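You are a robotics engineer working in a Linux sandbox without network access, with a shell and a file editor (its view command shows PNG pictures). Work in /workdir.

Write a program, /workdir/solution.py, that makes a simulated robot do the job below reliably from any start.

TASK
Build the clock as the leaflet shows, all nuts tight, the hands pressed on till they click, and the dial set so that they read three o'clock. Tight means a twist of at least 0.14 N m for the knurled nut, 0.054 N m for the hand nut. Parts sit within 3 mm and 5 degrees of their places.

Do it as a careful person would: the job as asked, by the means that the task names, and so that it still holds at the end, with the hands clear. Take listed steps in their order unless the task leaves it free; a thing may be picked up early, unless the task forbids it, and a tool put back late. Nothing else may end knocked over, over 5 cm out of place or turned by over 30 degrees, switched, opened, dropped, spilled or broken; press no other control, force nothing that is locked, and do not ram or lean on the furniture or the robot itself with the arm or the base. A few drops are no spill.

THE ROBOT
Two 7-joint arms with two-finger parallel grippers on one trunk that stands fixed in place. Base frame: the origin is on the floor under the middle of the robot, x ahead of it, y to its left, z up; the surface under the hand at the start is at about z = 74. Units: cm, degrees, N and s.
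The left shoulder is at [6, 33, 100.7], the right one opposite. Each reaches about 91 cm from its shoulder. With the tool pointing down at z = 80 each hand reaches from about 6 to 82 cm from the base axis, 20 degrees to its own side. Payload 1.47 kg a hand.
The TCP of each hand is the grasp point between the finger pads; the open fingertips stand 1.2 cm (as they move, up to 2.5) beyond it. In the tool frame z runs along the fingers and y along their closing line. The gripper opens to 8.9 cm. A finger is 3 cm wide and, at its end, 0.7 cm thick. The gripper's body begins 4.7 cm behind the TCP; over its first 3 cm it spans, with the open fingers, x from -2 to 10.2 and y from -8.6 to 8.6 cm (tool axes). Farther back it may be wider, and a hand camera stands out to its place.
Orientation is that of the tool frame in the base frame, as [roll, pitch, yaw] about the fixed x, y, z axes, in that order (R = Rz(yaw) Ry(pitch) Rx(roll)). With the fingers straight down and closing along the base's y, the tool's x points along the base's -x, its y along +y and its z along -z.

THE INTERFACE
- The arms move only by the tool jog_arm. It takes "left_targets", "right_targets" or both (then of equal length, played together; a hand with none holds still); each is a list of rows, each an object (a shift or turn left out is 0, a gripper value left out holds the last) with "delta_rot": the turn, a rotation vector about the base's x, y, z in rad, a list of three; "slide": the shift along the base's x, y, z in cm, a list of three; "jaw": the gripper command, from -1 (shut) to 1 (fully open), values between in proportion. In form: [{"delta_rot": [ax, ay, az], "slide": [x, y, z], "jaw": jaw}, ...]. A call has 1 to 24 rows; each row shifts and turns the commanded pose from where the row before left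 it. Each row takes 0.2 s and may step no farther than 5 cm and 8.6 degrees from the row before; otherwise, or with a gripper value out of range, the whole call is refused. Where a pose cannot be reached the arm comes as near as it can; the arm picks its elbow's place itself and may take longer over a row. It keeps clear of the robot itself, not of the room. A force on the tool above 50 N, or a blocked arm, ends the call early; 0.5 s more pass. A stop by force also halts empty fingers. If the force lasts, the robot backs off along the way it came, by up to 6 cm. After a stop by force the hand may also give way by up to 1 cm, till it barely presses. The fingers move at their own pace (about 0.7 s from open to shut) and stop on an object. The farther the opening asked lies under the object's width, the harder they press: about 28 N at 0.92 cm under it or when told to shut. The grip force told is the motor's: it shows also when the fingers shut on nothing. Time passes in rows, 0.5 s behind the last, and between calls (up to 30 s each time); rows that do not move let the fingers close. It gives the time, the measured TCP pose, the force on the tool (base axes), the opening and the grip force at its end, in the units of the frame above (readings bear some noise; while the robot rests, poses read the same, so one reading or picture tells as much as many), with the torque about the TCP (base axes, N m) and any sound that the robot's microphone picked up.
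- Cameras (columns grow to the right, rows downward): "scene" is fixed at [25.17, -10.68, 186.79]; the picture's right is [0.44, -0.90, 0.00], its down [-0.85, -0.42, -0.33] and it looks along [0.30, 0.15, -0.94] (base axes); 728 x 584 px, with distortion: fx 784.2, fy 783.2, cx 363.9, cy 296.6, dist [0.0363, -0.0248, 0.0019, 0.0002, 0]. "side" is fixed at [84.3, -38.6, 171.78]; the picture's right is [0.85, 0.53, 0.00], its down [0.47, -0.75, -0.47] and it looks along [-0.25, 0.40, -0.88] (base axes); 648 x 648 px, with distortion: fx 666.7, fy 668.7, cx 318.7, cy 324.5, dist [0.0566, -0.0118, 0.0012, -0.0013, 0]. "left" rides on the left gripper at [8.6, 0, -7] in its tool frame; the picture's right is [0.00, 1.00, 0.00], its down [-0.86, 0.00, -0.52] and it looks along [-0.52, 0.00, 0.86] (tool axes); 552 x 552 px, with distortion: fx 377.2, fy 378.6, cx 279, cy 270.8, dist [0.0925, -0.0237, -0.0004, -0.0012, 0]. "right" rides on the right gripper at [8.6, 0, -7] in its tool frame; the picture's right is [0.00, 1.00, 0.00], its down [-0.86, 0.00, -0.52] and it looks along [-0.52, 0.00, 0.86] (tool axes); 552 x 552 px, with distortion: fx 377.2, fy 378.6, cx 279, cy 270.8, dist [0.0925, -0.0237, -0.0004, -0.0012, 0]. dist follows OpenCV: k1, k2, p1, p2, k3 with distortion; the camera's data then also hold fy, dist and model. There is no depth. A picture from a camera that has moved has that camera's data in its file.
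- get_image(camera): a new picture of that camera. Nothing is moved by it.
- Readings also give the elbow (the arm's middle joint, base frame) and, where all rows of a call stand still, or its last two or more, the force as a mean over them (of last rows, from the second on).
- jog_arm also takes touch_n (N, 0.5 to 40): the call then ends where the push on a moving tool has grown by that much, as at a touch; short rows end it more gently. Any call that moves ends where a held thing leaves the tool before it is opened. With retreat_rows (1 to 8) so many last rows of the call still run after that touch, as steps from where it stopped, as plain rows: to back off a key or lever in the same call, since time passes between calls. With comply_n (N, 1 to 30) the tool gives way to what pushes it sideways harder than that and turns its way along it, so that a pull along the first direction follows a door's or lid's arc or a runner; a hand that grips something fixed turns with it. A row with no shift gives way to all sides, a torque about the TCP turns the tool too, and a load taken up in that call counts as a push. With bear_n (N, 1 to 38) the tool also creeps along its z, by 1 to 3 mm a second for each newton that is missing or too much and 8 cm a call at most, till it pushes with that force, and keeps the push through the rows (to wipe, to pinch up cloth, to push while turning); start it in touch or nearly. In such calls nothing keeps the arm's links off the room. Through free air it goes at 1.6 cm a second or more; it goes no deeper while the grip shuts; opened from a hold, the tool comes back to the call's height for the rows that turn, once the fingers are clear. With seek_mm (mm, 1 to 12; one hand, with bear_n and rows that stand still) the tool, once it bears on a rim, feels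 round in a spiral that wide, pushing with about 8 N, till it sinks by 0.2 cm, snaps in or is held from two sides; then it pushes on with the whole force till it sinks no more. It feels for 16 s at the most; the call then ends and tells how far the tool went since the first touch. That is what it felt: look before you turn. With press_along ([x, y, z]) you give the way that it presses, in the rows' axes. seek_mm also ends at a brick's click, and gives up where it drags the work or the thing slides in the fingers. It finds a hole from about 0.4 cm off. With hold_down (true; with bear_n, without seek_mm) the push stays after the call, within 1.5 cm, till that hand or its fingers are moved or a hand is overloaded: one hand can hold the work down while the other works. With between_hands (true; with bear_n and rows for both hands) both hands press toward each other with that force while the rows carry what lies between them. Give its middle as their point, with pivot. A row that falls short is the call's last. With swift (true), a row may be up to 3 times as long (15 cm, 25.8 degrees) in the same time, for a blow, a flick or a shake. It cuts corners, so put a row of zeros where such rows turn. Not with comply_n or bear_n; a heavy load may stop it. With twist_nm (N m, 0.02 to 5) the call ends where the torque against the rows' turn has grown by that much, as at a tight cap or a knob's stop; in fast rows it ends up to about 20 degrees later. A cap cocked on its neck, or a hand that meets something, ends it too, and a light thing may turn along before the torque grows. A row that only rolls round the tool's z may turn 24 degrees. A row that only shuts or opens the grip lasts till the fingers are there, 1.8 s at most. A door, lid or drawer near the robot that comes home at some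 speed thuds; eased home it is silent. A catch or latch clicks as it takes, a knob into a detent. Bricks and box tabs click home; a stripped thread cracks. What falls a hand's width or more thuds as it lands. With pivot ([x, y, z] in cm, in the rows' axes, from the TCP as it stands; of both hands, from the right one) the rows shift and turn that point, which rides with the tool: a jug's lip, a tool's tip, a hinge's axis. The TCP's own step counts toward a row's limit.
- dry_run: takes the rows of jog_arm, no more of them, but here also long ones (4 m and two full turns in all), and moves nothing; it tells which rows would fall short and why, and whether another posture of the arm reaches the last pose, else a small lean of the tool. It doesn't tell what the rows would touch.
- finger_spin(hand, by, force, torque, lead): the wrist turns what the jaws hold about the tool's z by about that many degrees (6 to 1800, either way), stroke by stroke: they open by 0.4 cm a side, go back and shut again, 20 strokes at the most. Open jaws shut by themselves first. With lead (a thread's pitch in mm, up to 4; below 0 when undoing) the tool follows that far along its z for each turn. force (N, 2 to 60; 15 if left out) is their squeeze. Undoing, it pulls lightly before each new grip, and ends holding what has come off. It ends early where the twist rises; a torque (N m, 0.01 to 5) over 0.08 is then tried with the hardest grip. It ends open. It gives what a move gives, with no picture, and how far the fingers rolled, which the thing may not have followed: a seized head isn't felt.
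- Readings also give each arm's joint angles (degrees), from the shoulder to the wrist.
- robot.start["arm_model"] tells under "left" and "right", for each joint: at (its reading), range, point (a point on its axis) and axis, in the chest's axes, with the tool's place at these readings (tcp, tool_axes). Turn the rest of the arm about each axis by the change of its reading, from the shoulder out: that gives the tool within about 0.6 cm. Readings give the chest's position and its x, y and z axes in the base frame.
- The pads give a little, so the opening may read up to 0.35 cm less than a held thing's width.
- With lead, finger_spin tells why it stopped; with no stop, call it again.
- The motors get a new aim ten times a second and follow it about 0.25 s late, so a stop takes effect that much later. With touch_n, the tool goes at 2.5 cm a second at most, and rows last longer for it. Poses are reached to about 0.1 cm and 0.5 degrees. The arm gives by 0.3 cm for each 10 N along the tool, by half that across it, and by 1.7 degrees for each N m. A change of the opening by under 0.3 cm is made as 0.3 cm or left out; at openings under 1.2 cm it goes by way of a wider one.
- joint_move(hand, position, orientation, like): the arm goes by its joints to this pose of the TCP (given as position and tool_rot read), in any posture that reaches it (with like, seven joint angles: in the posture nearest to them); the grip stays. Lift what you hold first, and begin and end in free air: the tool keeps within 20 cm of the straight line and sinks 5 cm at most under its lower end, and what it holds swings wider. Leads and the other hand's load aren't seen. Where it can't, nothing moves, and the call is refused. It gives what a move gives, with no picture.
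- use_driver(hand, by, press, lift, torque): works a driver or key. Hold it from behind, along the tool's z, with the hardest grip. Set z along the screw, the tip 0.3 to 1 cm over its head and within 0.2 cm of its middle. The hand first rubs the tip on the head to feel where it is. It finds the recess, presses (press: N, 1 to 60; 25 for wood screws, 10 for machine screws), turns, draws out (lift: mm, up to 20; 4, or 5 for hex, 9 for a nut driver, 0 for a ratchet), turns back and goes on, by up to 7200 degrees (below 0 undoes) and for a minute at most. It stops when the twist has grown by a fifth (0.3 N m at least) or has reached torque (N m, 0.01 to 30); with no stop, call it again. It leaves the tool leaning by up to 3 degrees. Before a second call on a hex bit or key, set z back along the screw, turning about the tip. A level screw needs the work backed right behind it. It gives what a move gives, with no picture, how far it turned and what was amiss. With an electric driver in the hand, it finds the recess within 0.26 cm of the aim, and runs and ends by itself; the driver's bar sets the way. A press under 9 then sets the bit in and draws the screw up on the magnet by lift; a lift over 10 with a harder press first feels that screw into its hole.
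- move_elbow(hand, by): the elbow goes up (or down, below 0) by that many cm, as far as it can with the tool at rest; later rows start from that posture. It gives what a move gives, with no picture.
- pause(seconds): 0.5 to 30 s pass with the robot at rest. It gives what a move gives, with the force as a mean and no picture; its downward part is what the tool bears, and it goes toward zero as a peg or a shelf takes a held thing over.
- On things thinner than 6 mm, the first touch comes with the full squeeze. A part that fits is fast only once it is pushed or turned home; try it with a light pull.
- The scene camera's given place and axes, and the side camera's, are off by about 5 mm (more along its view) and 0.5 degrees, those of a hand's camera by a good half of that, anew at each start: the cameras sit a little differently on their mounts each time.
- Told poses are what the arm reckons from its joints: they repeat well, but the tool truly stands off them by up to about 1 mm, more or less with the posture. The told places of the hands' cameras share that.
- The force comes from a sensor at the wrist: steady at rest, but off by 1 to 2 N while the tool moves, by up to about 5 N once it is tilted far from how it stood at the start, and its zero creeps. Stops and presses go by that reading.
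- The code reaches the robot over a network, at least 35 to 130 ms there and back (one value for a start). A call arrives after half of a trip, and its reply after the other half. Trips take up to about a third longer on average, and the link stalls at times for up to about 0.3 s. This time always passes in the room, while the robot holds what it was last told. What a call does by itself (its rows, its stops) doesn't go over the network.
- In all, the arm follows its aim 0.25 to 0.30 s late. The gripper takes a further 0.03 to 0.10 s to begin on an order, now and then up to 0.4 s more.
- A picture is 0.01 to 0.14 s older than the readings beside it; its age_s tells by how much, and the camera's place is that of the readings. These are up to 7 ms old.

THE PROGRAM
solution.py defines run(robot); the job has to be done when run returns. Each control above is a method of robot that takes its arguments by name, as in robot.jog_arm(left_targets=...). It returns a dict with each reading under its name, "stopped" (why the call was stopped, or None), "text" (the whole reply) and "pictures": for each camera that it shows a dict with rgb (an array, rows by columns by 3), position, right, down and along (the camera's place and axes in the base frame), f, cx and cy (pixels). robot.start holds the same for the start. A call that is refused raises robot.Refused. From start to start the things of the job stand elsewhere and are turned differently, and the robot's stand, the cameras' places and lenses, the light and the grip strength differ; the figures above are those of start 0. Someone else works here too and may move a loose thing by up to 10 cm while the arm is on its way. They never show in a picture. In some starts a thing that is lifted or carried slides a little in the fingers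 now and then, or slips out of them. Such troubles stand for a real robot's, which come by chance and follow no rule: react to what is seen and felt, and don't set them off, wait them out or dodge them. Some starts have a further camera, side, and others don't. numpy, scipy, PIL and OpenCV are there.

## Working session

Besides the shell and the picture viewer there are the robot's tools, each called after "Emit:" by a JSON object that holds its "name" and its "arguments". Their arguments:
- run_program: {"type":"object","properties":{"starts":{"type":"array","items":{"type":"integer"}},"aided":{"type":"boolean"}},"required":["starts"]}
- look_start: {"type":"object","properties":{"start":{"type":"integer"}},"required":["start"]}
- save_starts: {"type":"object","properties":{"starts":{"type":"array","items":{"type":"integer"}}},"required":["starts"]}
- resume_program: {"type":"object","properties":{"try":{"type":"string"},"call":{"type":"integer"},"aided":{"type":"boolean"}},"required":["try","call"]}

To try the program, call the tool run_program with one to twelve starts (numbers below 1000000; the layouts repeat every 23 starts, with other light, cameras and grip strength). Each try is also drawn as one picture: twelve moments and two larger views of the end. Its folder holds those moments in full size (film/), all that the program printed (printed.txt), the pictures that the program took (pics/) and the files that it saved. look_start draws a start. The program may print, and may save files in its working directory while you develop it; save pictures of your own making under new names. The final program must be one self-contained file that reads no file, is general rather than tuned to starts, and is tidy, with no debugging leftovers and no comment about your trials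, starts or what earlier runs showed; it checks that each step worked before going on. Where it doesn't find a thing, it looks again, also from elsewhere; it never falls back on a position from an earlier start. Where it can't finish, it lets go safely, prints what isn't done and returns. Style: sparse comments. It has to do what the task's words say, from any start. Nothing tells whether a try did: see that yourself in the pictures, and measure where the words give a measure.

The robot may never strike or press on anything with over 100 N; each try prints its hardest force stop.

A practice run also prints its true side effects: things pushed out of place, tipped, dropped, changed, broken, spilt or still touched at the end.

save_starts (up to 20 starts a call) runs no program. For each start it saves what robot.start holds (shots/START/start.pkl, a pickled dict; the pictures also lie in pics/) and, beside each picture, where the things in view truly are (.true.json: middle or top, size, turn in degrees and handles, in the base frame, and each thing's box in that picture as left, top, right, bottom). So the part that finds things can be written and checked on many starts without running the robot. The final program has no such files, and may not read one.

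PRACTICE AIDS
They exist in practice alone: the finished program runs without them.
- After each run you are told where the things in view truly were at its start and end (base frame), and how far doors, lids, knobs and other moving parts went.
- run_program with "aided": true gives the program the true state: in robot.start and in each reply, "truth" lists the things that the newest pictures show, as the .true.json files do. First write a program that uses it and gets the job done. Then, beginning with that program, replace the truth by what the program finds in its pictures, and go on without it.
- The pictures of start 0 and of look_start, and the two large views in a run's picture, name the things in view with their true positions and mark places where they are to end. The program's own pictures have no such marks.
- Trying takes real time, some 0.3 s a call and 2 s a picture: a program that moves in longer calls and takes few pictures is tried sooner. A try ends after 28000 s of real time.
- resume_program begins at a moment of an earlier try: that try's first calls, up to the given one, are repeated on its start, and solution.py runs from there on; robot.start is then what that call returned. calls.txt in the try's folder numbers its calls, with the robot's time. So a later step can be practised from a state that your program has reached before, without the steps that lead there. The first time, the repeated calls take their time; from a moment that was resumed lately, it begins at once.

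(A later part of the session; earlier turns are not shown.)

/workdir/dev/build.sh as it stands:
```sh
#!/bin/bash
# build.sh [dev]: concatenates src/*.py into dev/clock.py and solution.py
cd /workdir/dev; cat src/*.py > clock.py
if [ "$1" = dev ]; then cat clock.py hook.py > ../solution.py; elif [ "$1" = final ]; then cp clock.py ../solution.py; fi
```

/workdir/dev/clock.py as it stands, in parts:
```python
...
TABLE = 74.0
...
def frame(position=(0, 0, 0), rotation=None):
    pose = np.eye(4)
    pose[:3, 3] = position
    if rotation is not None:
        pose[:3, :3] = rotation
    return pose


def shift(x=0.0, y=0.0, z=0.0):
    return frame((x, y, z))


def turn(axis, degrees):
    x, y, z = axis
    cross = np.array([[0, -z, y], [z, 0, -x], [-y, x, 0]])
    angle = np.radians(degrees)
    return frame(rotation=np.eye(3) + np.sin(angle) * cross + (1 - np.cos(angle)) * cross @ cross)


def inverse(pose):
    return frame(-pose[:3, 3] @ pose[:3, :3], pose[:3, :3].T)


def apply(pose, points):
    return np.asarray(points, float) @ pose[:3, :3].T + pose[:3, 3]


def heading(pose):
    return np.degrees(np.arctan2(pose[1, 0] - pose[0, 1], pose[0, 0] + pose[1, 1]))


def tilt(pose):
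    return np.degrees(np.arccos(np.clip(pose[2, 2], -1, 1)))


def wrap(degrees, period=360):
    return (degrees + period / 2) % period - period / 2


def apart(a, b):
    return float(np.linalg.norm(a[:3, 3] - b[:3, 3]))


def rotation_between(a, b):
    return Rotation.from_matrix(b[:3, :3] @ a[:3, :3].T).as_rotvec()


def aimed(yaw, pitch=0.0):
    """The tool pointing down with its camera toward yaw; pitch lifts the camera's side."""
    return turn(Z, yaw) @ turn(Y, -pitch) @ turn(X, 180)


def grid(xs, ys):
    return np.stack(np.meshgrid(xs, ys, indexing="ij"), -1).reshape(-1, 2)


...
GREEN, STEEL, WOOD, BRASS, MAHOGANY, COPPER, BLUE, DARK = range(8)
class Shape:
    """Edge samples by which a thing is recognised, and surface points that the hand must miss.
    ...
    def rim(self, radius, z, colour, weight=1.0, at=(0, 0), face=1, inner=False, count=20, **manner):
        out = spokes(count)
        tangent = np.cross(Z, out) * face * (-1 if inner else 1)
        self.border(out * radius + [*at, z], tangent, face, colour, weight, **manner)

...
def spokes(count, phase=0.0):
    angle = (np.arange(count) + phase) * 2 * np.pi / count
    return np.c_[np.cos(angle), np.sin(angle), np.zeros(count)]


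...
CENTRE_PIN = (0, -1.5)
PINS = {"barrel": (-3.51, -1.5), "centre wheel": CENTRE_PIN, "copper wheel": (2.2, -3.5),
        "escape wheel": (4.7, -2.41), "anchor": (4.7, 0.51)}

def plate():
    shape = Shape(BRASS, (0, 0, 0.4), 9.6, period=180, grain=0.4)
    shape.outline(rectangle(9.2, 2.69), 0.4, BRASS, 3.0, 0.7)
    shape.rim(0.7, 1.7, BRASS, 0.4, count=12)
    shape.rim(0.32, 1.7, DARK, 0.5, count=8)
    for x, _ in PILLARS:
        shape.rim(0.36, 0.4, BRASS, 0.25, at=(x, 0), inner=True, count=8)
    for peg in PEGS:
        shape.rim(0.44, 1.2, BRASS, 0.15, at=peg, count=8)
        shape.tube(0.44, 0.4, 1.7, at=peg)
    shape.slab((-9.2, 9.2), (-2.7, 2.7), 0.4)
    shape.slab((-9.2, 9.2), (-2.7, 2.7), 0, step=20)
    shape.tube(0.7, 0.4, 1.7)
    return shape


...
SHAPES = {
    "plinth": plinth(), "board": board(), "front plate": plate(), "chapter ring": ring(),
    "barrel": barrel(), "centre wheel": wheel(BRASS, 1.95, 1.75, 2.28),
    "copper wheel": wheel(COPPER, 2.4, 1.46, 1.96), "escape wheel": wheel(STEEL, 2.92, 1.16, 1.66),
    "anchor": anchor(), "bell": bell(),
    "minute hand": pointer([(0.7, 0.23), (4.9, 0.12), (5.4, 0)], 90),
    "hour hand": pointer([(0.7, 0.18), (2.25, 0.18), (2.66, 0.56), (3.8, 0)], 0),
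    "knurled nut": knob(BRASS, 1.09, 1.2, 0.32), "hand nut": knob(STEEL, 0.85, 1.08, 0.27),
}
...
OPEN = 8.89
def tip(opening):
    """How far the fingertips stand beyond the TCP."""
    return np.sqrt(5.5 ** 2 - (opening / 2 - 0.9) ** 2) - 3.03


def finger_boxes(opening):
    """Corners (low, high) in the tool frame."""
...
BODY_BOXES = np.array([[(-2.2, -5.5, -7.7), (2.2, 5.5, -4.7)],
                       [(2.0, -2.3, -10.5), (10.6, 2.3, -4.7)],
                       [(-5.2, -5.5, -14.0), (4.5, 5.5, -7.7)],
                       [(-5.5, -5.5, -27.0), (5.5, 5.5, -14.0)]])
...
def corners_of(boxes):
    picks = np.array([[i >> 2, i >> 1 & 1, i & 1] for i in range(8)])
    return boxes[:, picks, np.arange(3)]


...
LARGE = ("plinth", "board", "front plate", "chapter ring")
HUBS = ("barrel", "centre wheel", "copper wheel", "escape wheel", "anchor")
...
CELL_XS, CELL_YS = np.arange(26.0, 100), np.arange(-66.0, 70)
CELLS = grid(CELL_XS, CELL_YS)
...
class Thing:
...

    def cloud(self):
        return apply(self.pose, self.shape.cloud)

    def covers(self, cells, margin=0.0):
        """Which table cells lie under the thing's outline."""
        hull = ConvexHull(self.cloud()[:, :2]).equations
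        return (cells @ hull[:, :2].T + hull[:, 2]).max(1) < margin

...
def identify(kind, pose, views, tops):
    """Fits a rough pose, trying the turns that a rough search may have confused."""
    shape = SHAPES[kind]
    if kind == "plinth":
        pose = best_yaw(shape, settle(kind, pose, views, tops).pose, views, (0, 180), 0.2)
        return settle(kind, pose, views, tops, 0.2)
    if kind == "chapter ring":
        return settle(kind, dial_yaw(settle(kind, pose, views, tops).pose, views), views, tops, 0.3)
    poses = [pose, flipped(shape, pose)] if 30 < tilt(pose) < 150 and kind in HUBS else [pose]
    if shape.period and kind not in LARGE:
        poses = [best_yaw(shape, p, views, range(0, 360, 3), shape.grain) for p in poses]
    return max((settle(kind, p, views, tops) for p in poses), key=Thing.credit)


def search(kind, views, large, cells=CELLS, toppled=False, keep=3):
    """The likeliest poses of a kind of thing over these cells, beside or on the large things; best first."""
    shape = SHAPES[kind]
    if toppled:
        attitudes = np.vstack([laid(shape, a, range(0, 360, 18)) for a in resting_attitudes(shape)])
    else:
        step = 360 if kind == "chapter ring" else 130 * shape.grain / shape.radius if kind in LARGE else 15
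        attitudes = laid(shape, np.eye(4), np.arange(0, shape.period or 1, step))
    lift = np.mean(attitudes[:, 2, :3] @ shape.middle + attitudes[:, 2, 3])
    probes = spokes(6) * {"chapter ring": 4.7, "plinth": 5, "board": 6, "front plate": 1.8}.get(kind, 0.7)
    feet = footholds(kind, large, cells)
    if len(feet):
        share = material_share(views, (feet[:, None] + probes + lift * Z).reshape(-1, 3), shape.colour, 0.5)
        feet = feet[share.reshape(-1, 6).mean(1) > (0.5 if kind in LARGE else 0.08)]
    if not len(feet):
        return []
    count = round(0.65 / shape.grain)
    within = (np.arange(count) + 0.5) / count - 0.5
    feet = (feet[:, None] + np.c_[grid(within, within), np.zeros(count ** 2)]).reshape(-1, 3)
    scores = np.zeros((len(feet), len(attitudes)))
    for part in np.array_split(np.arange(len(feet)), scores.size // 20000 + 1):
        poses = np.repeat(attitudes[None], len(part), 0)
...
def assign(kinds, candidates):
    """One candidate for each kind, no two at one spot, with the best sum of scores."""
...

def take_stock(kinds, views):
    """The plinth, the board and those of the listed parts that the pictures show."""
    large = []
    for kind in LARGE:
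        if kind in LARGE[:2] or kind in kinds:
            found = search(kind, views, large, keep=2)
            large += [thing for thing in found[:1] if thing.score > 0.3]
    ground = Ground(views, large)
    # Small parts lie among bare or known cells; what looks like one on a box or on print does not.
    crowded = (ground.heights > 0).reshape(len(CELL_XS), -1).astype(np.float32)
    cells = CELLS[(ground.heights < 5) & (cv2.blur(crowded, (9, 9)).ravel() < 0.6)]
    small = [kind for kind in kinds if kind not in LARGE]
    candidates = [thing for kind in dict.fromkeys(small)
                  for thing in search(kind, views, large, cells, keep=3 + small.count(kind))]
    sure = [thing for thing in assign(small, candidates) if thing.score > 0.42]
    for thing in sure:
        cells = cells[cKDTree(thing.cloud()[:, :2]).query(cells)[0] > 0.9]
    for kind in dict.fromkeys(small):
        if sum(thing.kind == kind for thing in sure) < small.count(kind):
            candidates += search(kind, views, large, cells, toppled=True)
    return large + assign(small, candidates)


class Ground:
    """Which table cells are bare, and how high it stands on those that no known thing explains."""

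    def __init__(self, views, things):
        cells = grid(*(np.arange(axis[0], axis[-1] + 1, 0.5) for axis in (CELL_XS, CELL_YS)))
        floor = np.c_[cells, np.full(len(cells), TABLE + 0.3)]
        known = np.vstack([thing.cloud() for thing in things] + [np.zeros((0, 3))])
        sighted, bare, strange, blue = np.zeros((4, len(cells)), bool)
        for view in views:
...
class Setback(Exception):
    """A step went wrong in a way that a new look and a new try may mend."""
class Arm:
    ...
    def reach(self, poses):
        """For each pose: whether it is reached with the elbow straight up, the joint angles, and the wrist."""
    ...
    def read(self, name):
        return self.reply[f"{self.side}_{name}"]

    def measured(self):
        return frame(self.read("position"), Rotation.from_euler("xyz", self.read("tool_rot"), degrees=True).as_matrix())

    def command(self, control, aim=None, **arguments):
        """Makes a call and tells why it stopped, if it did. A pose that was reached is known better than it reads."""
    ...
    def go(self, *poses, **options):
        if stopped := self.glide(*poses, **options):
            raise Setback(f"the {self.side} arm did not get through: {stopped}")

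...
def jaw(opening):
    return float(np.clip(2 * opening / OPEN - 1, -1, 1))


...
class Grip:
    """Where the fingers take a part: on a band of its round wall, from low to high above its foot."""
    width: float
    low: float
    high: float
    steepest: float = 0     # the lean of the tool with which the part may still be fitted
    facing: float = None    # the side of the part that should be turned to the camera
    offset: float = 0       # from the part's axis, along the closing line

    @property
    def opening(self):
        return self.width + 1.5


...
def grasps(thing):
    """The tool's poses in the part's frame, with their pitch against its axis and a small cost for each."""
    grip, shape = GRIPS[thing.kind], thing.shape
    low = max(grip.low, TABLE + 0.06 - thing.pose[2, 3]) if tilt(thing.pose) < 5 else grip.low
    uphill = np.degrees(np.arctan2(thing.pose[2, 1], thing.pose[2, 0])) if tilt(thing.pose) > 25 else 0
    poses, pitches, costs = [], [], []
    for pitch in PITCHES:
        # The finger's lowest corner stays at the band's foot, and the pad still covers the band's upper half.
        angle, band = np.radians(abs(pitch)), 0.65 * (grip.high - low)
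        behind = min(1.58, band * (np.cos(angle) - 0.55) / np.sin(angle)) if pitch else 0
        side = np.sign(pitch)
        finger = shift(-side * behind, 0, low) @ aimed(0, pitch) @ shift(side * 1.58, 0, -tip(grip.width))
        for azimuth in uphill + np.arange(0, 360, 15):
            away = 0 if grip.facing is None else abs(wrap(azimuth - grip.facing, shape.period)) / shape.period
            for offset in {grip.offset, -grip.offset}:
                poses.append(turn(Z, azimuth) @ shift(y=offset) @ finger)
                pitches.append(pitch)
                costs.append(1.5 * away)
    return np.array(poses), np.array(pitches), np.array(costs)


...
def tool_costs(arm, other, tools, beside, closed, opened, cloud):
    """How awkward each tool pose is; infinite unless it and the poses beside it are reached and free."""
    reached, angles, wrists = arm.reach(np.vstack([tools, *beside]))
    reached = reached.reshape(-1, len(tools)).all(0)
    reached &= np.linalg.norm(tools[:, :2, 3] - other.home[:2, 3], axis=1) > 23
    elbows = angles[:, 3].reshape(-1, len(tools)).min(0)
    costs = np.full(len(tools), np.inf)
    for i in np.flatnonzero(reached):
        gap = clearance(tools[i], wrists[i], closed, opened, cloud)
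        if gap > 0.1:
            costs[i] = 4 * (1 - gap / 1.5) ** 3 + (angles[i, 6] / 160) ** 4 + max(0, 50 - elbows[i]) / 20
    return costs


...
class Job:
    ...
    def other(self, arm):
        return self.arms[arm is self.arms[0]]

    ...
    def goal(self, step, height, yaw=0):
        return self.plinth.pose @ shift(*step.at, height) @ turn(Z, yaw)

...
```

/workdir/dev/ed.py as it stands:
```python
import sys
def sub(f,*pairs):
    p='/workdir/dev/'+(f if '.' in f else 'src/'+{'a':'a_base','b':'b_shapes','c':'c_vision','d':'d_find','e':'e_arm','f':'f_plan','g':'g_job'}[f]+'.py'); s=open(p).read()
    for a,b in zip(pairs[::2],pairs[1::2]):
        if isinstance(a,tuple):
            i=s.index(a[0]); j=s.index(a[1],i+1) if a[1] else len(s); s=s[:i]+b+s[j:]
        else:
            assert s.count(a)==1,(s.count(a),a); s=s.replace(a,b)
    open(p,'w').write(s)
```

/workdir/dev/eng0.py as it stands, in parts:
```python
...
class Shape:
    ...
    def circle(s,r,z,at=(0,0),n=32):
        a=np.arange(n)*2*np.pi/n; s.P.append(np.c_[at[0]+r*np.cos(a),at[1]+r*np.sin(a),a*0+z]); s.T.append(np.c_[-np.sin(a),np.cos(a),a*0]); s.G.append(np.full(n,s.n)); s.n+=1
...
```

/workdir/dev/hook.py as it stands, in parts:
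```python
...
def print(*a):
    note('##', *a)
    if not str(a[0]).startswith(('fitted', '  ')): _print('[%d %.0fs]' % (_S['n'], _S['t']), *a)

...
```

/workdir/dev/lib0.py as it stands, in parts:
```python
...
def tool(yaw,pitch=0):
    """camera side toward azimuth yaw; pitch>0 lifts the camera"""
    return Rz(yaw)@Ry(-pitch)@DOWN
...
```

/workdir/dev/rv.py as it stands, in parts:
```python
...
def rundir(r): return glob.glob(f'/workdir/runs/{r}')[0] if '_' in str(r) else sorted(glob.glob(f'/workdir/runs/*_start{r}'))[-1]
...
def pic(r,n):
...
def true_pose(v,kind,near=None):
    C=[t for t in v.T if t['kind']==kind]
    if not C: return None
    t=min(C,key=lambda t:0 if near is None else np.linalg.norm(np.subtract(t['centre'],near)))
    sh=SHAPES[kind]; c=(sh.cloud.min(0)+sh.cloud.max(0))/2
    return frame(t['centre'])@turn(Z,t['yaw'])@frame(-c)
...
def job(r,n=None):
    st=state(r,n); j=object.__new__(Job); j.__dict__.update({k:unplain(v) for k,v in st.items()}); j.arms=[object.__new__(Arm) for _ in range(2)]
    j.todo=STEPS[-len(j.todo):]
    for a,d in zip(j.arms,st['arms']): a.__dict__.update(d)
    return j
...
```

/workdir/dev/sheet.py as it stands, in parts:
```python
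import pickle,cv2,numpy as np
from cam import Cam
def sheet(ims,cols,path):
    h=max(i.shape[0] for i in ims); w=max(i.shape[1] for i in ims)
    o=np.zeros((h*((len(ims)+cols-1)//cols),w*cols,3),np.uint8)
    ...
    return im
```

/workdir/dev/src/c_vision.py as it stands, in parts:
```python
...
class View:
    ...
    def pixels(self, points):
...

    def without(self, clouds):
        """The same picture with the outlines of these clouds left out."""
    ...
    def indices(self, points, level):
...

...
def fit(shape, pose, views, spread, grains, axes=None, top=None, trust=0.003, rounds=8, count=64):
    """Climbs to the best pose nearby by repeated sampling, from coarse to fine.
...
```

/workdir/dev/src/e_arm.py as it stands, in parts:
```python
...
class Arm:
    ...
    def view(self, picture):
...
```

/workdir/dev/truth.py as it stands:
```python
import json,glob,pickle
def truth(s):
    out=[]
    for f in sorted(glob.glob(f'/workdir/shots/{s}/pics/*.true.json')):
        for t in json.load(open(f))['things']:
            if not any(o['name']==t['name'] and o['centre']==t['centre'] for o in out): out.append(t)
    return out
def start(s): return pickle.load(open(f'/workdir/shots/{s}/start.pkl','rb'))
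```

```bash
cd /workdir/dev; mkdir -p old && cp -r src old/src_014 && cp clock.py old/clock_014.py
cat > src/f_plan.py <<'EOF'


# ---------------------------------------------------------------- grasps

@dataclass
class Grip:
    """Where the fingers take a part: on a band of its round wall, from low to high above its foot."""
    width: float
    low: float
    high: float
    steepest: float = 0     # the lean of the tool with which the part may still be fitted
    facing: float = None    # the side of the part that should be turned to the camera
    offset: float = 0       # from the part's axis, along the closing line

    @property
    def opening(self):
        return self.width + 1.5


GRIPS = {
    "barrel": Grip(1.2, 2.7, 4.2, 10), "centre wheel": Grip(1.2, 2.7, 4.2, 10),
    "copper wheel": Grip(1.2, 2.8, 4.2, 10), "escape wheel": Grip(1.2, 3.15, 4.2, 10),
    "anchor": Grip(1.2, 3.15, 4.2, 10, facing=-90), "front plate": Grip(1.4, 0.6, 1.7, 10, facing=90),
    "knurled nut": Grip(2.17, 0.25, 1.2), "hand nut": Grip(1.65, 0.25, 1.05), "bell": Grip(4.74, 0.1, 0.5, 10),
    "chapter ring": Grip(2.59, -0.4, 0.3, 30, offset=4.52),
    "hour hand": Grip(1.42, 0.35, 1.0, facing=0), "minute hand": Grip(1.42, 0.35, 1.0, facing=90),
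}
# Where a toppled part may be taken from any side, only to be turned.
WAISTS = {
    "barrel": Grip(5.65, 0.3, 0.6), "centre wheel": Grip(4.65, 1.65, 1.95), "copper wheel": Grip(4.0, 2.1, 2.4),
    "escape wheel": Grip(3.3, 2.6, 2.9), "anchor": Grip(1.2, 1.2, 2.4), "knurled nut": Grip(2.17, 0, 1.2),
    "hand nut": Grip(1.65, 0, 1.05), "bell": Grip(4.74, 0, 0.5),
    "hour hand": Grip(1.42, 0, 1.0), "minute hand": Grip(1.42, 0, 1.0),
}
PITCHES = (0, 10, -10, 20, -20, 30, -30, 40, -40, 50, -50, 60, 70)
LOOK_BACK, LIFT = 11.0, 3.0


@dataclass(eq=False)
class Load(Thing):
    """A part in the fingers, with its pose in the tool's frame."""
    grip: Grip = None
    origin: np.ndarray = None   # the tool's pose where the part was taken
    gauged: np.ndarray = None   # its pose when the view was taken
    view: View = None

    @property
    def pitch(self):
        return np.degrees(np.arctan2(self.pose[0, 2], -self.pose[2, 2]))


def azimuths(thing, step):
    uphill = np.degrees(np.arctan2(thing.pose[2, 1], thing.pose[2, 0])) if tilt(thing.pose) > 25 else 0
    return uphill + np.arange(0, 360, step)


def grasps(thing):
    """The tool's poses in the part's frame, with their pitch against its axis and a small cost for each."""
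    grip, shape = GRIPS[thing.kind], thing.shape
    low = max(grip.low, TABLE + 0.06 - thing.pose[2, 3]) if tilt(thing.pose) < 5 else grip.low
    poses, pitches, costs = [], [], []
    for pitch in PITCHES:
        # The finger's lowest corner stays at the band's foot, and the pad still covers the band's upper half.
        angle, band = np.radians(abs(pitch)), 0.65 * (grip.high - low)
        behind = min(1.58, band * (np.cos(angle) - 0.55) / np.sin(angle)) if pitch else 0
        side = np.sign(pitch)
        finger = shift(-side * behind, 0, low) @ aimed(0, pitch) @ shift(side * 1.58, 0, -tip(grip.width))
        for azimuth in azimuths(thing, 15):
            away = 0 if grip.facing is None else abs(wrap(azimuth - grip.facing, shape.period)) / shape.period
            for offset in {grip.offset, -grip.offset}:
                poses.append(turn(Z, azimuth) @ shift(y=offset) @ finger)
                pitches.append(pitch)
                costs.append(1.5 * away + 1.5 * (pitch > 60))
    return np.array(poses), np.array(pitches), np.array(costs)


def waist_grasps(thing):
    """Like grasps, but from all round the part's waist, wherever the part itself is not in the way."""
    grip, shape = WAISTS[thing.kind], thing.shape
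    pads = [(0, 0.9), (0, 0.5), (0.95, 0.45), (-0.95, 0.45)]
    rows = [(turn(Z, azimuth) @ shift(z=(grip.low + grip.high) / 2) @ aimed(0, pitch)
             @ shift(aside, 0, depth - tip(grip.width)), pitch, 2 + abs(aside) - depth)
            for azimuth in azimuths(thing, 20 if shape.period else 180)
            for pitch in range(-170, 181, 10) if abs(pitch) > 30 for aside, depth in pads]
    poses, pitches, costs = (np.array(column) for column in zip(*rows))
    x, y, z = np.moveaxis((shape.cloud - poses[:, None, :3, 3]) @ poses[:, :3, :3], -1, 0)
    blocked = (z < -3.8) | (np.abs(x) < 1.9) & (np.abs(y) > grip.width / 2 + 0.16) & (z < tip(grip.width) + 0.2)
    free = ~blocked.any(1)
    return poses[free], pitches[free], costs[free]


def righting_cost(kind, lean):
    """The trouble that is left after a part is let go at this lean; from a small one it falls onto its foot."""
    slack = 7 if kind in HUBS[1:] else 35
    return 2 * lean / slack if lean <= slack else 10 + lean / 12


def swept_boxes(closed, opened):
    """One half of the gripper as it shuts, with a margin round its body."""
    fingers = np.stack([finger_boxes(closed)[:4, 0], finger_boxes(opened)[:4, 1]], 1)
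    fingers[0, 1, 2] = tip(closed)
    return np.vstack([fingers, BODY_BOXES + [[-0.6], [0.6]]])


def lowest_point(tool, boxes):
    return apply(tool, corners_of(np.vstack([boxes, boxes * [1, -1, 1]])))[..., 2].min()


def clearance(tool, wrist, boxes, cloud):
    """How near the gripper comes to the cloud or the table; below 0.1 is too near."""
    lowest = lowest_point(tool, boxes)
    if lowest < TABLE + 0.03 or wrist[2] < TABLE + 7.5:
        return 0.0
    cloud = cloud[cloud[:, 2] > lowest - 0.07]
    if (np.sum((cloud - wrist) ** 2, 1) < 7 ** 2).any():
        return 0.0
    points = apply(inverse(tool), cloud)
    points[:, 1] = np.abs(points[:, 1])
    points = points[(points < (13, 8.5, 4)).all(1) & (points[:, 0] > -8)]
    outside = np.maximum(np.maximum(boxes[:, :1] - points, points - boxes[:, 1:]), 0)
    return float(np.sqrt(np.min(np.sum(outside ** 2, 2), initial=2.25)))


def tool_costs(arm, other, tools, beside, boxes, cloud):
    """How awkward each tool pose is; infinite unless it and the poses beside it are reached and free."""
    costs = np.full(len(tools), np.inf)
    if not len(tools):
        return costs
    reached, angles, wrists = arm.reach(np.vstack([tools, *beside]))
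    reached = reached.reshape(-1, len(tools)).all(0)
    reached &= np.linalg.norm(tools[:, :2, 3] - other.home[:2, 3], axis=1) > 23
    elbows = angles[:, 3].reshape(-1, len(tools)).min(0)
    for i in np.flatnonzero(reached):
        gap = clearance(tools[i], wrists[i], boxes, cloud)
        if gap > 0.1:
            costs[i] = 4 * (1 - gap / 1.5) ** 3 + (angles[i, 6] / 160) ** 4 + max(0, 50 - elbows[i]) / 20
    return costs


def cell_index(points):
    cells = np.round(points[..., :2] - CELLS[0]).astype(int)
    return tuple(np.moveaxis(np.clip(cells, 0, (len(CELL_XS) - 1, len(CELL_YS) - 1)), -1, 0))


def height_map(cloud):
    heights = np.full((len(CELL_XS), len(CELL_YS)), TABLE, np.float32)
    np.maximum.at(heights, cell_index(cloud), cloud[:, 2])
    return heights


def low_path(arm, goal, cloud):
    """Poses that take the load to the goal just clear of the cloud, so that it cannot fall far; or None."""
    start, load = arm.pose, arm.held
    heights = np.maximum(cv2.dilate(height_map(cloud), np.ones((5, 5))), TABLE + 1.2) + 1.2
    boxes = np.vstack([finger_boxes(load.grip.width), BODY_BOXES])
    body = np.vstack([load.cloud()[::3]] + [np.c_[grid(span(low[0], high[0], 2), span(low[1], high[1], 2)).T[0],
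                                                  grid(span(low[0], high[0], 2), span(low[1], high[1], 2)).T[1],
                                                  np.full(len(grid(span(low[0], high[0], 2), span(low[1], high[1], 2))), high[2])]
                                            for low, high in boxes])
    yaw = wrap(np.degrees(np.arctan2(goal[1, 1], goal[0, 1]) - np.arctan2(start[1, 1], start[0, 1])))
    rest = rotation_between(start, turn(Z, -yaw) @ goal)
    for swing in (yaw, yaw - np.copysign(360, yaw)):
        count = int(1.3 * max(apart(start, goal) / 3.5, np.hypot(swing, np.degrees(np.linalg.norm(rest))) / 8)) + 2
        shares = np.cumsum(np.r_[0, easing(count)])
        path = np.array([turn(Z, swing * share) @ frame(rotation=Rotation.from_rotvec(rest * share).as_matrix()) @ start
                         for share in shares])
        path[:, :3, 3] = (start[:3, 3] + np.outer(shares, goal[:3, 3] - start[:3, 3])) * (1, 1, 0)
        points = body @ path[:, :3, :3].transpose(0, 2, 1) + path[:, None, :3, 3]
        needed = (heights[cell_index(points)] - points[..., 2]).max(1)
        needed[[0, -1]] = np.maximum(needed[[0, -1]], (start[2, 3], goal[2, 3]))
        rows = np.arange(count + 1)
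        path[:, 2, 3] = (needed - 1.5 * np.maximum(0, np.abs(rows - rows[:, None]) - 1)).max(1)
        reached, angles, _ = arm.reach(path)
        if reached.all() and np.abs(np.diff(angles, axis=0)).max() < 30:
            return path
    return None
EOF
python - <<'EOF'
from ed import sub
sub('f', ('    body = np.vstack([load.cloud()[::3]] + [np.c_', '    yaw = wrap('), '''    body = np.vstack([load.cloud()[::3]] + [level(grid(span(x0, x1, 2), span(y0, y1, 2)), z)
                                            for (x0, y0, _), (x1, y1, z) in boxes])
''')
sub('a', '''def span(low''', '''def level(points, z):
    return np.c_[points, np.full(len(points), z)]


def span(low''')
sub('e', ('    def command(self', '    def go(self'), '''    def command(self, control, aim=None, **arguments):
        """Makes a call and tells why it stopped, if it did. A pose that was reached is known better than it reads."""
        try:
            self.reply = getattr(self.robot, control)(**arguments)
        except self.robot.Refused as refusal:
            raise Setback(f"the {self.side} arm refused a move: {refusal}") from None
        self.pose = self.measured()
        if aim is not None and apart(aim, self.pose) < 0.2 and np.linalg.norm(rotation_between(aim, self.pose)) < 0.012:
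            self.pose = aim
        stopped = self.reply["stopped"]
        if self.held and (self.read("opening") < self.held.grip.width / 2 or "left the tool" in str(stopped)):
            kind, self.held = self.held.kind, None
            raise Setback(f"the {kind} slipped out of the fingers")
        return stopped

    def jog(self, rows, aim=None, **options):
        for part in np.array_split(rows, (len(rows) + 23) // 24):
            if stopped := self.command("jog_arm", aim, **{f"{self.side}_targets": list(part)}, **options):
                return stopped
        return None

    def glide(self, *poses, step=3.0, opening=None, **options):
        """Goes straight through the poses, easing in and out, and tells why it stopped, if it did."""
        rows = []
        for last, pose in zip((self.pose, *poses), poses):
            slide, spin = pose[:3, 3] - last[:3, 3], rotation_between(last, pose)
            count = int(1.4 * max(np.linalg.norm(slide) / step, np.degrees(np.linalg.norm(spin)) / 8)) + 1
            rows += [row(slide * share, spin * share) for share in easing(count)]
        if opening is not None:
            rows[0]["jaw"] = jaw(opening)
        return self.jog(rows + [{}], poses[-1], **options)

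    def follow(self, path):
        """Goes along closely spaced poses, one to a row; tells whether it got to the last."""
        if apart(self.pose, path[0]) > 0.5:
            self.go(path[0], step=2.0)
        rows = [row(b[:3, 3] - a[:3, 3], rotation_between(a, b)) for a, b in zip([self.pose, *path[1:]], path[1:])]
        if stopped := self.jog(rows + [{}], path[-1]):
            raise Setback(f"the {self.side} arm did not get through: {stopped}")
        return apart(self.pose, path[-1]) < 1 and np.linalg.norm(rotation_between(self.pose, path[-1])) < 0.05

''', ('def jaw(opening)', None), '''def jaw(opening):
    return float(np.clip(2 * opening / OPEN - 1, -1, 1))


def row(slide, spin=np.zeros(3)):
    return {"slide": np.array(slide, float).tolist(), "delta_rot": np.array(spin, float).tolist()}


def easing(count):
    """The shares of a way for so many rows, small at both ends."""
    shares = np.sin(np.pi * (np.arange(count) + 1) / (count + 1)) ** 0.5
    return shares / shares.sum()
''')
sub('b', "corners = np.c_[np.array(corners, float), np.full(len(corners), z)]", "corners = level(corners, z)",
 "apply(pose, np.c_[points, np.full(len(points), top)])", "apply(pose, level(points, top))")
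EOF
grep -n "level" src/*.py | grep -v "level(" | head -40
```

```text
src/c_vision.py:57:        self.green, self.side, self.levels = green, side, {}
src/c_vision.py:74:        part.clear, part.levels = self.clear & ~cv2.dilate(hidden, np.ones((5, 5), np.uint8)), {}
src/c_vision.py:87:        part.size, part.levels = tuple(high - low), {}
src/c_vision.py:90:    def level_for(self, point, grain):
src/c_vision.py:94:    def materials(self, level):
src/c_vision.py:101:        for _ in range(level):
src/c_vision.py:105:    def maps(self, level):
src/c_vision.py:107:        if level not in self.levels:
src/c_vision.py:109:            for _ in range(level):
src/c_vision.py:115:            shares = self.materials(level)
src/c_vision.py:119:            self.levels[level] = edges, np.vstack(layers + [packed(dx / length, dy / length)]), shares
src/c_vision.py:120:        return self.levels[level]
src/c_vision.py:122:    def indices(self, points, level):
src/c_vision.py:123:        last = (np.array(self.size) - 1) // 2 ** level
src/c_vision.py:124:        return np.clip(np.round(self.pixels(points) / 2 ** level), 0, last).astype(int).T
src/c_vision.py:126:    def shares_at(self, points, level):
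src/c_vision.py:128:        edges, _, shares = self.maps(level)
src/c_vision.py:129:        u, v = self.indices(points, level)
src/c_vision.py:148:        level = view.level_for(middles[seen].mean(0), grain)
src/c_vision.py:149:        edges, atlas, _ = view.maps(level)
src/c_vision.py:164:            du, dv, u, v = du / length, dv / length, u / 2 ** level, v / 2 ** level
src/d_find.py:69:        shares, seen = view.shares_at(points, view.level_for(points.mean(0), grain))
src/d_find.py:122:    """The best fit near a rough pose, resting on one of the tops; level if the pictures allow that."""
src/d_find.py:129:    leaning, level, benefit = [], [], 0.08 if kind == "bell" else 0.02 + 0.04 / shape.radius
src/d_find.py:138:            level.append(Thing(kind, *fit(shape, upright, views, (reach, reach, 0, 0, 0, spin), grains, top=top)))
src/d_find.py:139:    return max(level + leaning, key=lambda thing: thing.score + benefit * (thing in level))
```

```bash
cd /workdir/dev
sed -i 's/\blevel(grid/at_height(grid/; s/\blevel(corners/at_height(corners/; s/\blevel(points/at_height(points/' src/*.py
python - <<'EOF'
from ed import sub
import re
p='/workdir/dev/src/e_arm.py'; s=open(p).read(); s=re.sub(r'\brow\(', 'jog_row(', s); open(p,'w').write(s)
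sub('d',
 '''    probes = spokes(6) * {"chapter ring": 4.7, "plinth": 5, "board": 6, "front plate": 1.8}.get(kind, 0.7)
''','''    radius = {"chapter ring": 4.7, "plinth": 5, "board": 6, "front plate": 1.8}.get(kind)
    probes = np.vstack([spokes(6) * (radius or 0.7), spokes(6, 0.5) * (radius or 0.8 * shape.radius)])
''',
 "feet = feet[share.reshape(-1, 6).mean(1) > (0.5 if kind in LARGE else 0.08)]",
 "feet = feet[share.reshape(-1, 2, 6).mean(2).max(1) > (0.5 if kind in LARGE else 0.08)]",
 "if 30 < tilt(pose) < 150 and kind in HUBS else [pose]", "if tilt(pose) > 30 and kind in HUBS else [pose]",
 ('def take_stock(', 'class Ground'), '''def take_stock(kinds, views, clock, doubts):
    """The board and those of the listed parts that the pictures show beside the clock.

    doubts are things that did not stand a closer look; the same kind at the same place counts for less.
    """
    def finds(kind, *where, **how):
        things = search(kind, views, large, *where, **how)
        for thing in things:
            thing.score -= 0.12 * sum(thing.resembles(doubt) for doubt in doubts)
        return sorted(things, key=Thing.credit, reverse=True)

    large = clock[:1]
    for kind in LARGE[1:]:
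        if kind == "board" or kind in kinds:
            large += [thing for thing in finds(kind, keep=2)[:1] if thing.score > 0.3]
    ground = Ground(views, large + clock[1:])
    # Small parts lie among bare or known cells; what looks like one on a box or on print does not.
    crowded = (ground.heights > 0).reshape(len(CELL_XS), -1).astype(np.float32)
    cells = CELLS[(ground.heights < 5) & (cv2.blur(crowded, (9, 9)).ravel() < 0.6)]
    small = [kind for kind in kinds if kind not in LARGE]
    candidates = [thing for kind in dict.fromkeys(small) for thing in finds(kind, cells, keep=3 + small.count(kind))]
    sure = [thing for thing in assign(small, candidates) if thing.score > 0.42]
    for thing in sure:
        cells = cells[cKDTree(thing.cloud()[:, :2]).query(cells)[0] > 0.9]
    for kind in dict.fromkeys(small):
        if sum(thing.kind == kind for thing in sure) < small.count(kind):
            candidates += finds(kind, cells, toppled=True)
    return large[1:] + assign(small, candidates)


def fit_clock(pose, fitted, view, load=None):
    """The plinth's pose near a known one, from those edges of it and of the large parts on it that are in sight."""
    shape = Shape(BRASS, SHAPES["plinth"].middle, SHAPES["plinth"].radius)
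    clouds = [apply(pose, thing.cloud()) for thing in fitted] + ([apply(view.tool, load.cloud())] if load else [])
    for index, thing in enumerate([Thing("plinth", np.eye(4))] + fitted):
        if thing.kind in LARGE:
            edges = thing.shape.edges.copy()
            edges[:, :12] = (edges[:, :12].reshape(-1, 3) @ thing.pose[:3, :3].T).reshape(-1, 12)
            edges[:, :3] += thing.pose[:3, 3]
            u, v = view.indices(apply(pose, edges[:, :3]), 0)
            shape.edges = np.vstack([shape.edges, edges[view.without(clouds[index:]).clear[v, u] > 0]])
    start = shift(z=TABLE - pose[2, 3]) @ pose
    if not len(shape.edges):
        return Thing("plinth", start, 0.0)
    return Thing("plinth", *fit(shape, start, [view], (0.2, 0.2, 0.06, 0, 0, 1.0), (0.2, 0.1, 0.05), trust=0.006))


''',
 '''    def cloud(self):
        return apply(self.pose, self.shape.cloud)
''','''    def cloud(self):
        return apply(self.pose, self.shape.cloud)

    def resembles(self, other):
        return (self.kind == other.kind and np.linalg.norm(self.middle - other.middle) < 1.5
                and abs(tilt(self.pose) - tilt(other.pose)) < 30)
''')
EOF
./build.sh; cat > t6.py <<'EOF'
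# fit_clock on all close pictures of a run: error against truth
from rv import *
import re
for r in sys.argv[1:]:
    d=rundir(r); L=open(d+'/trace.txt').read().split('\n'); rows=[]; n=0; step=''; held=None
    for l in L:
        if l.startswith('==='): step=l[4:].split(' (')[0]
        if m:=re.match(r'   \.(\d+) pic',l): n=int(m[1])
        if l.startswith('track_plinth'): rows.append((n,step,l))
    out={}
    for n,step,l in rows:
        v=pic(r,n); j=job(r,n); T=true_pose(v,'plinth')
        if T is None: continue
        T[2,3]=74; rng=np.random.default_rng(n); P=T@shift(*rng.normal(0,.12,2))@turn(Z,rng.normal(0,.3))
        h=true_pose(v,step,v.tool[:3,3]); ld=Thing(step,inverse(v.tool)@h) if h is not None else None
        f=fit_clock(P,j.fitted,v,ld); e=f.pose[:3,3]-T[:3,3]
        g=fit_clock(T@shift(3,2)@turn(Z,10),j.fitted,v,ld)
        out.setdefault(step,[]).append('%2.0f/%2.0f:%2.0f,%.1f'%(100*f.score,100*g.score,100*np.hypot(*e[:2]),abs(wrap(heading(f.pose)-heading(T)))))
    print(r)
    for k,o in out.items():
        if k in ('barrel','anchor') or k not in HUBS: print('  ',k[:9].ljust(9),' '.join(o[:12]))
EOF
OMP_NUM_THREADS=1 python t6.py 014_start46 014_start50 014_start51 014_start48
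```

```text
014_start46
   barrel    61/ 6: 4,0.2 54/ 5: 5,0.2 61/ 5: 6,0.3
   anchor    71/ 5: 7,0.3 66/ 5: 4,0.3 70/ 6: 7,0.3
   front pla 67/ 4: 6,0.3 68/ 4: 8,0.3 74/ 5: 9,0.2
   knurled n 53/ 4: 8,0.3 47/ 3:12,0.3 46/ 4: 9,0.3 57/ 4:23,0.1 56/ 6:22,0.1 60/ 6:19,0.1 44/ 9: 6,0.5 56/16:12,0.1 46/ 8: 7,0.5
   bell      51/ 6: 6,0.3 52/10: 8,0.3 51/ 9: 9,0.2
   chapter r 50/ 7:15,0.1 51/10:18,0.1 61/ 3:16,0.3
   hour hand 63/ 4: 6,0.5 61/ 5: 5,0.5 61/ 4: 7,0.5 62/ 4: 3,0.5
   minute ha 65/ 5: 5,0.1 63/ 5: 8,0.1 65/ 4: 5,0.1 65/ 4: 7,0.1
   hand nut  66/ 5:23,0.1 65/ 5:20,0.1 65/ 5:22,0.1
014_start50
   barrel    64/ 8: 8,0.0 66/ 6: 9,0.0 67/ 9:11,0.1
   anchor    66/ 5:10,0.2 66/ 6:11,0.1 67/ 5:10,0.2
   front pla 61/ 4:10,0.2 64/ 5: 9,0.1 65/ 4: 9,0.2 65/ 5: 7,0.1 61/ 5:10,0.1 65/ 5: 9,0.2 63/ 4: 9,0.1 59/ 4: 9,0.2 62/ 4:11,0.1 69/ 5:10,0.2
   knurled n 67/ 2: 8,0.0 62/ 4:10,0.0 66/ 2:10,0.1 60/ 5:11,0.0 61/ 5: 6,0.0 62/ 6: 9,0.1 52/ 8:16,0.1 52/12:15,0.1 49/ 8:17,0.2
   bell      51/10:20,0.1 49/11:14,0.1 49/ 9:17,0.0
   chapter r 41/ 6:54,0.1 47/ 8: 2,0.3 49/ 4:13,0.1
   hour hand 33/ 3:20,0.0 32/ 2: 7,0.1 34/ 4:23,0.1 30/ 2: 7,0.0 41/ 3:19,0.3 32/ 4:21,0.2
   minute ha 45/ 4:12,0.0 44/ 4:11,0.1 45/ 4:12,0.1 43/ 3:12,0.1
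   hand nut  42/ 5:10,0.2 42/ 4: 8,0.1 40/ 5:12,0.1
014_start51
   barrel    68/ 6:16,0.2 63/ 6:17,0.1 62/ 5:15,0.1
   anchor    66/ 6: 4,0.0 68/ 8: 4,0.0 68/ 6: 3,0.0 69/ 6: 4,0.0
   front pla 62/ 5: 7,0.1 62/ 5: 6,0.1 72/ 5: 4,0.2
   knurled n 61/ 2: 8,0.0 56/ 3: 9,0.1 61/ 2: 8,0.1 58/ 3:13,0.1 57/ 7:13,0.1 62/ 5:18,0.1 59/ 1: 3,0.0 58/ 2: 3,0.1 49/-0: 8,0.0
   bell      55/ 8:11,0.3 51/10: 8,0.1 54/ 7: 9,0.0
014_start48
   barrel    59/ 7:10,0.1 52/ 5: 8,0.1 58/ 7:11,0.1 55/ 4: 8,0.0 60/ 6: 9,0.0 53/ 5: 9,0.1 59/ 7: 9,0.1 62/ 6: 5,0.0 55/ 5: 3,0.1 61/ 5: 4,0.1
   anchor    68/ 5:10,0.1 63/ 6:10,0.0 68/ 4: 8,0.0 68/ 5:11,0.1
   front pla 60/ 5:14,0.2 67/ 6:12,0.2 75/ 7:16,0.2
   knurled n 51/ 2: 8,0.2 47/ 3: 9,0.2 52/ 2: 6,0.0 55/ 6: 3,0.0 53/ 7: 6,0.1 49/ 6:10,0.3
   bell      55/ 7:10,0.1 59/10: 7,0.1 52/ 8: 9,0.1
```

```bash
cd /workdir/dev; grep -n -A12 "=== hand nut" ../runs/014_start46/trace.txt | grep "pic\|gauge" | head -3; grep "^recheck\|^track_pl" ../runs/014_start46/trace.txt | tail -6 | cut -c1-150; cat > t7.py <<'EOF'
from rv import *
ims=[]
for r,n in [a.split(':') for a in sys.argv[1:]]:
    n=int(n); v=pic(r,n); j=job(r,n); T=true_pose(v,'plinth'); T[2,3]=74; im=v.rgb.copy()
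    for t in [Thing('plinth',np.eye(4))]+[t for t in j.fitted if t.kind in LARGE]:
        E=t.shape.edges; P=T@t.pose; eye=apply(inverse(P),v.pose[:3,3])-E[:,:3]; k=((eye*E[:,6:9]).sum(1)>0)^((eye*E[:,9:12]).sum(1)>0)
        for q in v.pixels(apply(P,E[k,:3])): cv2.circle(im,tuple(np.round(q*16).astype(int)),16,(255,0,255),-1,cv2.LINE_AA,4)
    ims.append(im)
cv2.imwrite('/workdir/view/a.png',np.hstack(ims)[...,::-1])
EOF
grep -B1 "^recheck.*hand nut" ../runs/014_start46/trace.txt | grep pic; OMP_NUM_THREADS=1 python t7.py 014_start50:468 014_start46:$(grep -B1 "^recheck.*hand nut" ../runs/014_start46/trace.txt | grep pic | tail -1 | sed 's/ *\.\([0-9]*\) .*/\1/')
```

```text
641-plan_pick(0.2s): cost 0.2 right pitch 0
646-   .412 pic right
649-   .414 pic right
recheck(0.0s): s0.81 d[0. 0.] hand nut at [ 54.39 -30.82  78.05] y-0 t0 | err [-0.01  0.18 -0.01] y0.0 true tilt 0 foot 78.0
recheck(0.0s): s0.74 d[-0. -0.] hand nut at [56.16  6.44 86.78] y39 t0 | err [-0.04  0.14  0.02] y0.0 true tilt 0 foot 86.7
track_plinth(0.1s): moved 0.32 s0.73 plinth at [57.54  6.51 73.97] y-91 t0 | err [-0.06  0.21  0.02] y0.0 true tilt 0 foot 74.0
recheck(0.0s): s0.76 d[-0. -0.] hand nut at [56.02  6.49 86.29] y39 t0 | err [-0.09  0.19  0.03] y0.0 true tilt 0 foot 86.2
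track_plinth(0.2s): moved 0.02 s0.76 plinth at [57.55  6.49 73.97] y-91 t0 | err [-0.05  0.19  0.02] y0.1 true tilt 0 foot 74.0
track_plinth(0.1s): moved 0.03 s0.67 plinth at [57.55  6.49 73.94] y-91 t0 | err [-0.05  0.19 -0.01] y0.1 true tilt 0 foot 74.0
   .420 pic right
   .424 pic right
   .427 pic right
```

View /workdir/view/a.png

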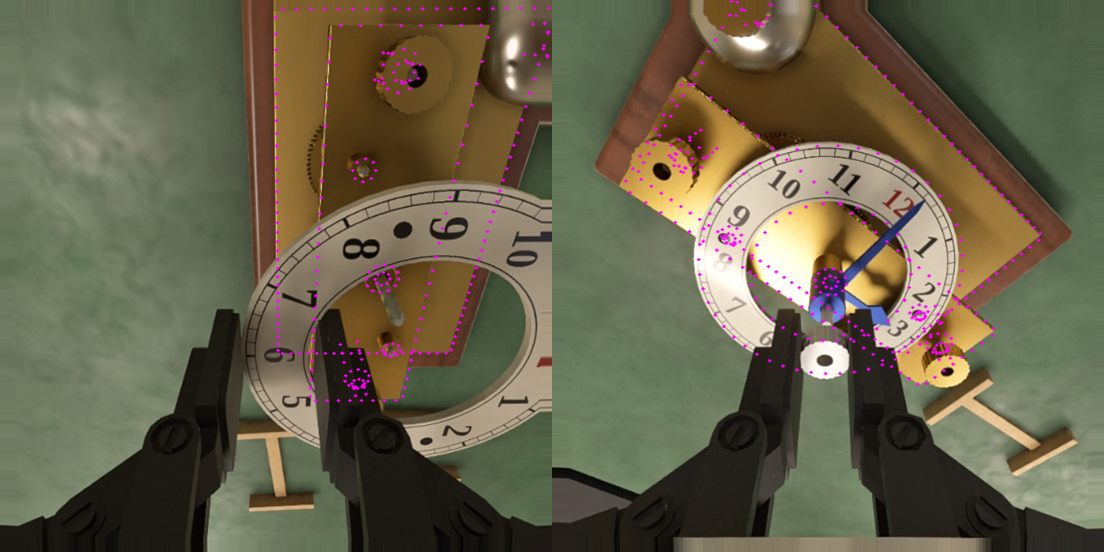

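```bash
cd /workdir/dev
python - <<'EOF'
from ed import sub
sub('d', ('    shape = Shape(BRASS, SHAPES["plinth"].middle', '    start = shift(z=TABLE - pose'), '''    shape = Shape(BRASS, SHAPES["plinth"].middle, SHAPES["plinth"].radius)
    if load:
        view = view.without(apply(view.tool, piece) for piece in load.pieces())
    for thing in fitted[::-1] + [Thing("plinth", np.eye(4))]:
        if thing.kind in LARGE + ("knurled nut", "bell"):
            edges = thing.shape.edges.copy()
            edges[:, :12] = (edges[:, :12].reshape(-1, 3) @ thing.pose[:3, :3].T).reshape(-1, 12)
            edges[:, :3] += thing.pose[:3, 3]
            edges[:, 13] *= 1 if thing.kind in LARGE else 0.4
            u, v = view.indices(apply(pose, edges[:, :3]), 0)
            shape.edges = np.vstack([shape.edges, edges[uncovered.clear[v, u] > 0]])
        uncovered = uncovered.without(apply(pose, piece) for piece in thing.pieces())
''', '''    for thing in fitted[::-1] + [Thing("plinth"''', '''    uncovered = view
    for thing in fitted[::-1] + [Thing("plinth"''',
 '''of the large parts on it that''', '''of the parts on it that''',
 '''    def resembles(''', '''    def pieces(self):
        """The cloud in convex pieces."""
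        if self.kind != "chapter ring":
            return [self.cloud()]
        bearings = np.degrees(np.arctan2(self.shape.cloud[:, 1], self.shape.cloud[:, 0]))
        return [self.cloud()[np.abs(wrap(bearings - middle)) < 18] for middle in range(0, 360, 30)]

    def resembles(''')
sub('b', "        shape.rim(0.44, 1.2, BRASS, 0.15, at=peg, count=8)\n", "        shape.rim(0.44, 1.2, BRASS, 0.2, at=peg, count=8, shading=1)\n")
EOF
./build.sh; OMP_NUM_THREADS=1 python t6.py 014_start46 014_start50 014_start51 | grep -v "barrel\|anchor\|front"
```

```text
014_start46
   knurled n 53/ 4: 8,0.3 47/ 3:12,0.3 46/ 4: 9,0.3 57/ 4:23,0.1 57/ 6:23,0.1 59/ 2:19,0.1 40/ 6: 6,0.4 40/ 7:10,0.1 38/ 4: 7,0.5
   bell      50/ 6: 6,0.3 36/11: 9,0.3 41/ 7: 9,0.2
   chapter r 33/ 5:15,0.2 40/ 8:18,0.4 33/ 4:15,0.4
   hour hand 46/ 4: 5,0.5 43/ 2: 5,0.5 45/ 2: 7,0.5 46/ 3: 3,0.5
   minute ha 46/ 6: 6,0.1 43/ 5: 7,0.2 45/ 4: 5,0.2 46/ 4: 6,0.1
   hand nut  51/ 2:23,0.2 51/ 3:21,0.2 54/ 3:21,0.3
014_start50
   knurled n 68/ 2: 8,0.0 63/ 4:10,0.0 67/ 1:10,0.0 60/ 5:12,0.0 60/ 5: 6,0.0 62/ 5: 9,0.1 45/ 7:16,0.1 36/ 7:15,0.1 40/ 5:16,0.1
   bell      50/10:19,0.0 37/11:14,0.0 38/ 7:15,0.0
   chapter r 37/ 3: 2,0.4 40/ 7: 4,0.3 37/ 5:16,0.2
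   hour hand 29/ 3: 6,0.0 29/ 0: 6,0.0 27/ 5: 5,0.0 29/ 5: 7,0.1 34/ 2: 9,0.1 26/ 1:21,0.2
   minute ha 32/ 3:12,0.2 30/ 3:12,0.1 32/ 2:12,0.2 31/ 2:12,0.2
   hand nut  35/ 4:10,0.2 34/ 5: 8,0.2 34/ 4:12,0.2
014_start51
   knurled n 61/ 2: 8,0.0 57/ 3: 9,0.1 62/ 6: 8,0.1 58/ 3:13,0.1 57/ 7:14,0.1 63/ 4:18,0.1 52/ 1: 4,0.1 48/ 1: 4,0.0 49/ 0: 8,0.0
   bell      56/ 8:11,0.3 39/10:11,0.0 43/ 6: 7,0.0
```

```bash
cd /workdir/dev
python - <<'EOF'
from ed import sub
sub('d', 'LARGE + ("knurled nut", "bell"):', 'LARGE + ("knurled nut",):', "1 if thing.kind in LARGE else 0.4", "1 if thing.kind in LARGE else 0.3")
sub('t6.py', "        f=fit_clock(", "        for t in j.fitted:\n            if t.kind=='knurled nut': t.pose=shift(z=.6)@t.pose\n        f=fit_clock(")
EOF
./build.sh; OMP_NUM_THREADS=1 python t6.py 014_start46 014_start50 | grep -v "barrel\|anchor\|front"
```

```text
014_start46
   knurled n 53/ 4: 8,0.3 47/ 3:12,0.3 46/ 4: 9,0.3 57/ 4:23,0.1 57/ 6:23,0.1 59/ 2:19,0.1 45/ 6: 6,0.4 59/16: 9,0.2 49/ 5: 7,0.5
   bell      50/ 6: 6,0.3 53/ 8: 9,0.3 54/ 9: 9,0.2
   chapter r 36/ 5:18,0.2 47/ 8: 8,0.5 46/ 5:15,0.3
   hour hand 51/ 4: 5,0.5 50/ 3: 4,0.2 53/ 1: 7,0.4 54/ 3: 3,0.4
   minute ha 61/ 7: 5,0.2 60/ 6: 7,0.2 61/ 5: 5,0.2 60/ 5: 6,0.1
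   hand nut  63/ 4:22,0.2 62/ 5:19,0.2 63/ 3:19,0.2
014_start50
   knurled n 68/ 2: 8,0.0 63/ 4:10,0.0 67/ 2:10,0.0 60/ 5:12,0.0 60/ 5: 6,0.0 62/ 4: 9,0.1 53/10:16,0.1 57/12:15,0.1 52/ 5:18,0.2
   bell      50/11:19,0.0 52/12:17,0.1 51/ 9:15,0.0
   chapter r 37/ 3: 9,0.1 43/ 7: 7,0.1 42/ 5:14,0.2
   hour hand 35/ 3: 8,0.1 35/ 3: 7,0.1 36/ 5: 7,0.1 37/ 4: 8,0.0 41/ 1: 9,0.1 31/ 2:20,0.1
   minute ha 48/ 3:13,0.1 47/ 5:11,0.0 48/ 3:12,0.1 46/ 4:11,0.1
   hand nut  46/ 4:10,0.2 46/ 4: 9,0.1 46/ 4:11,0.2
```

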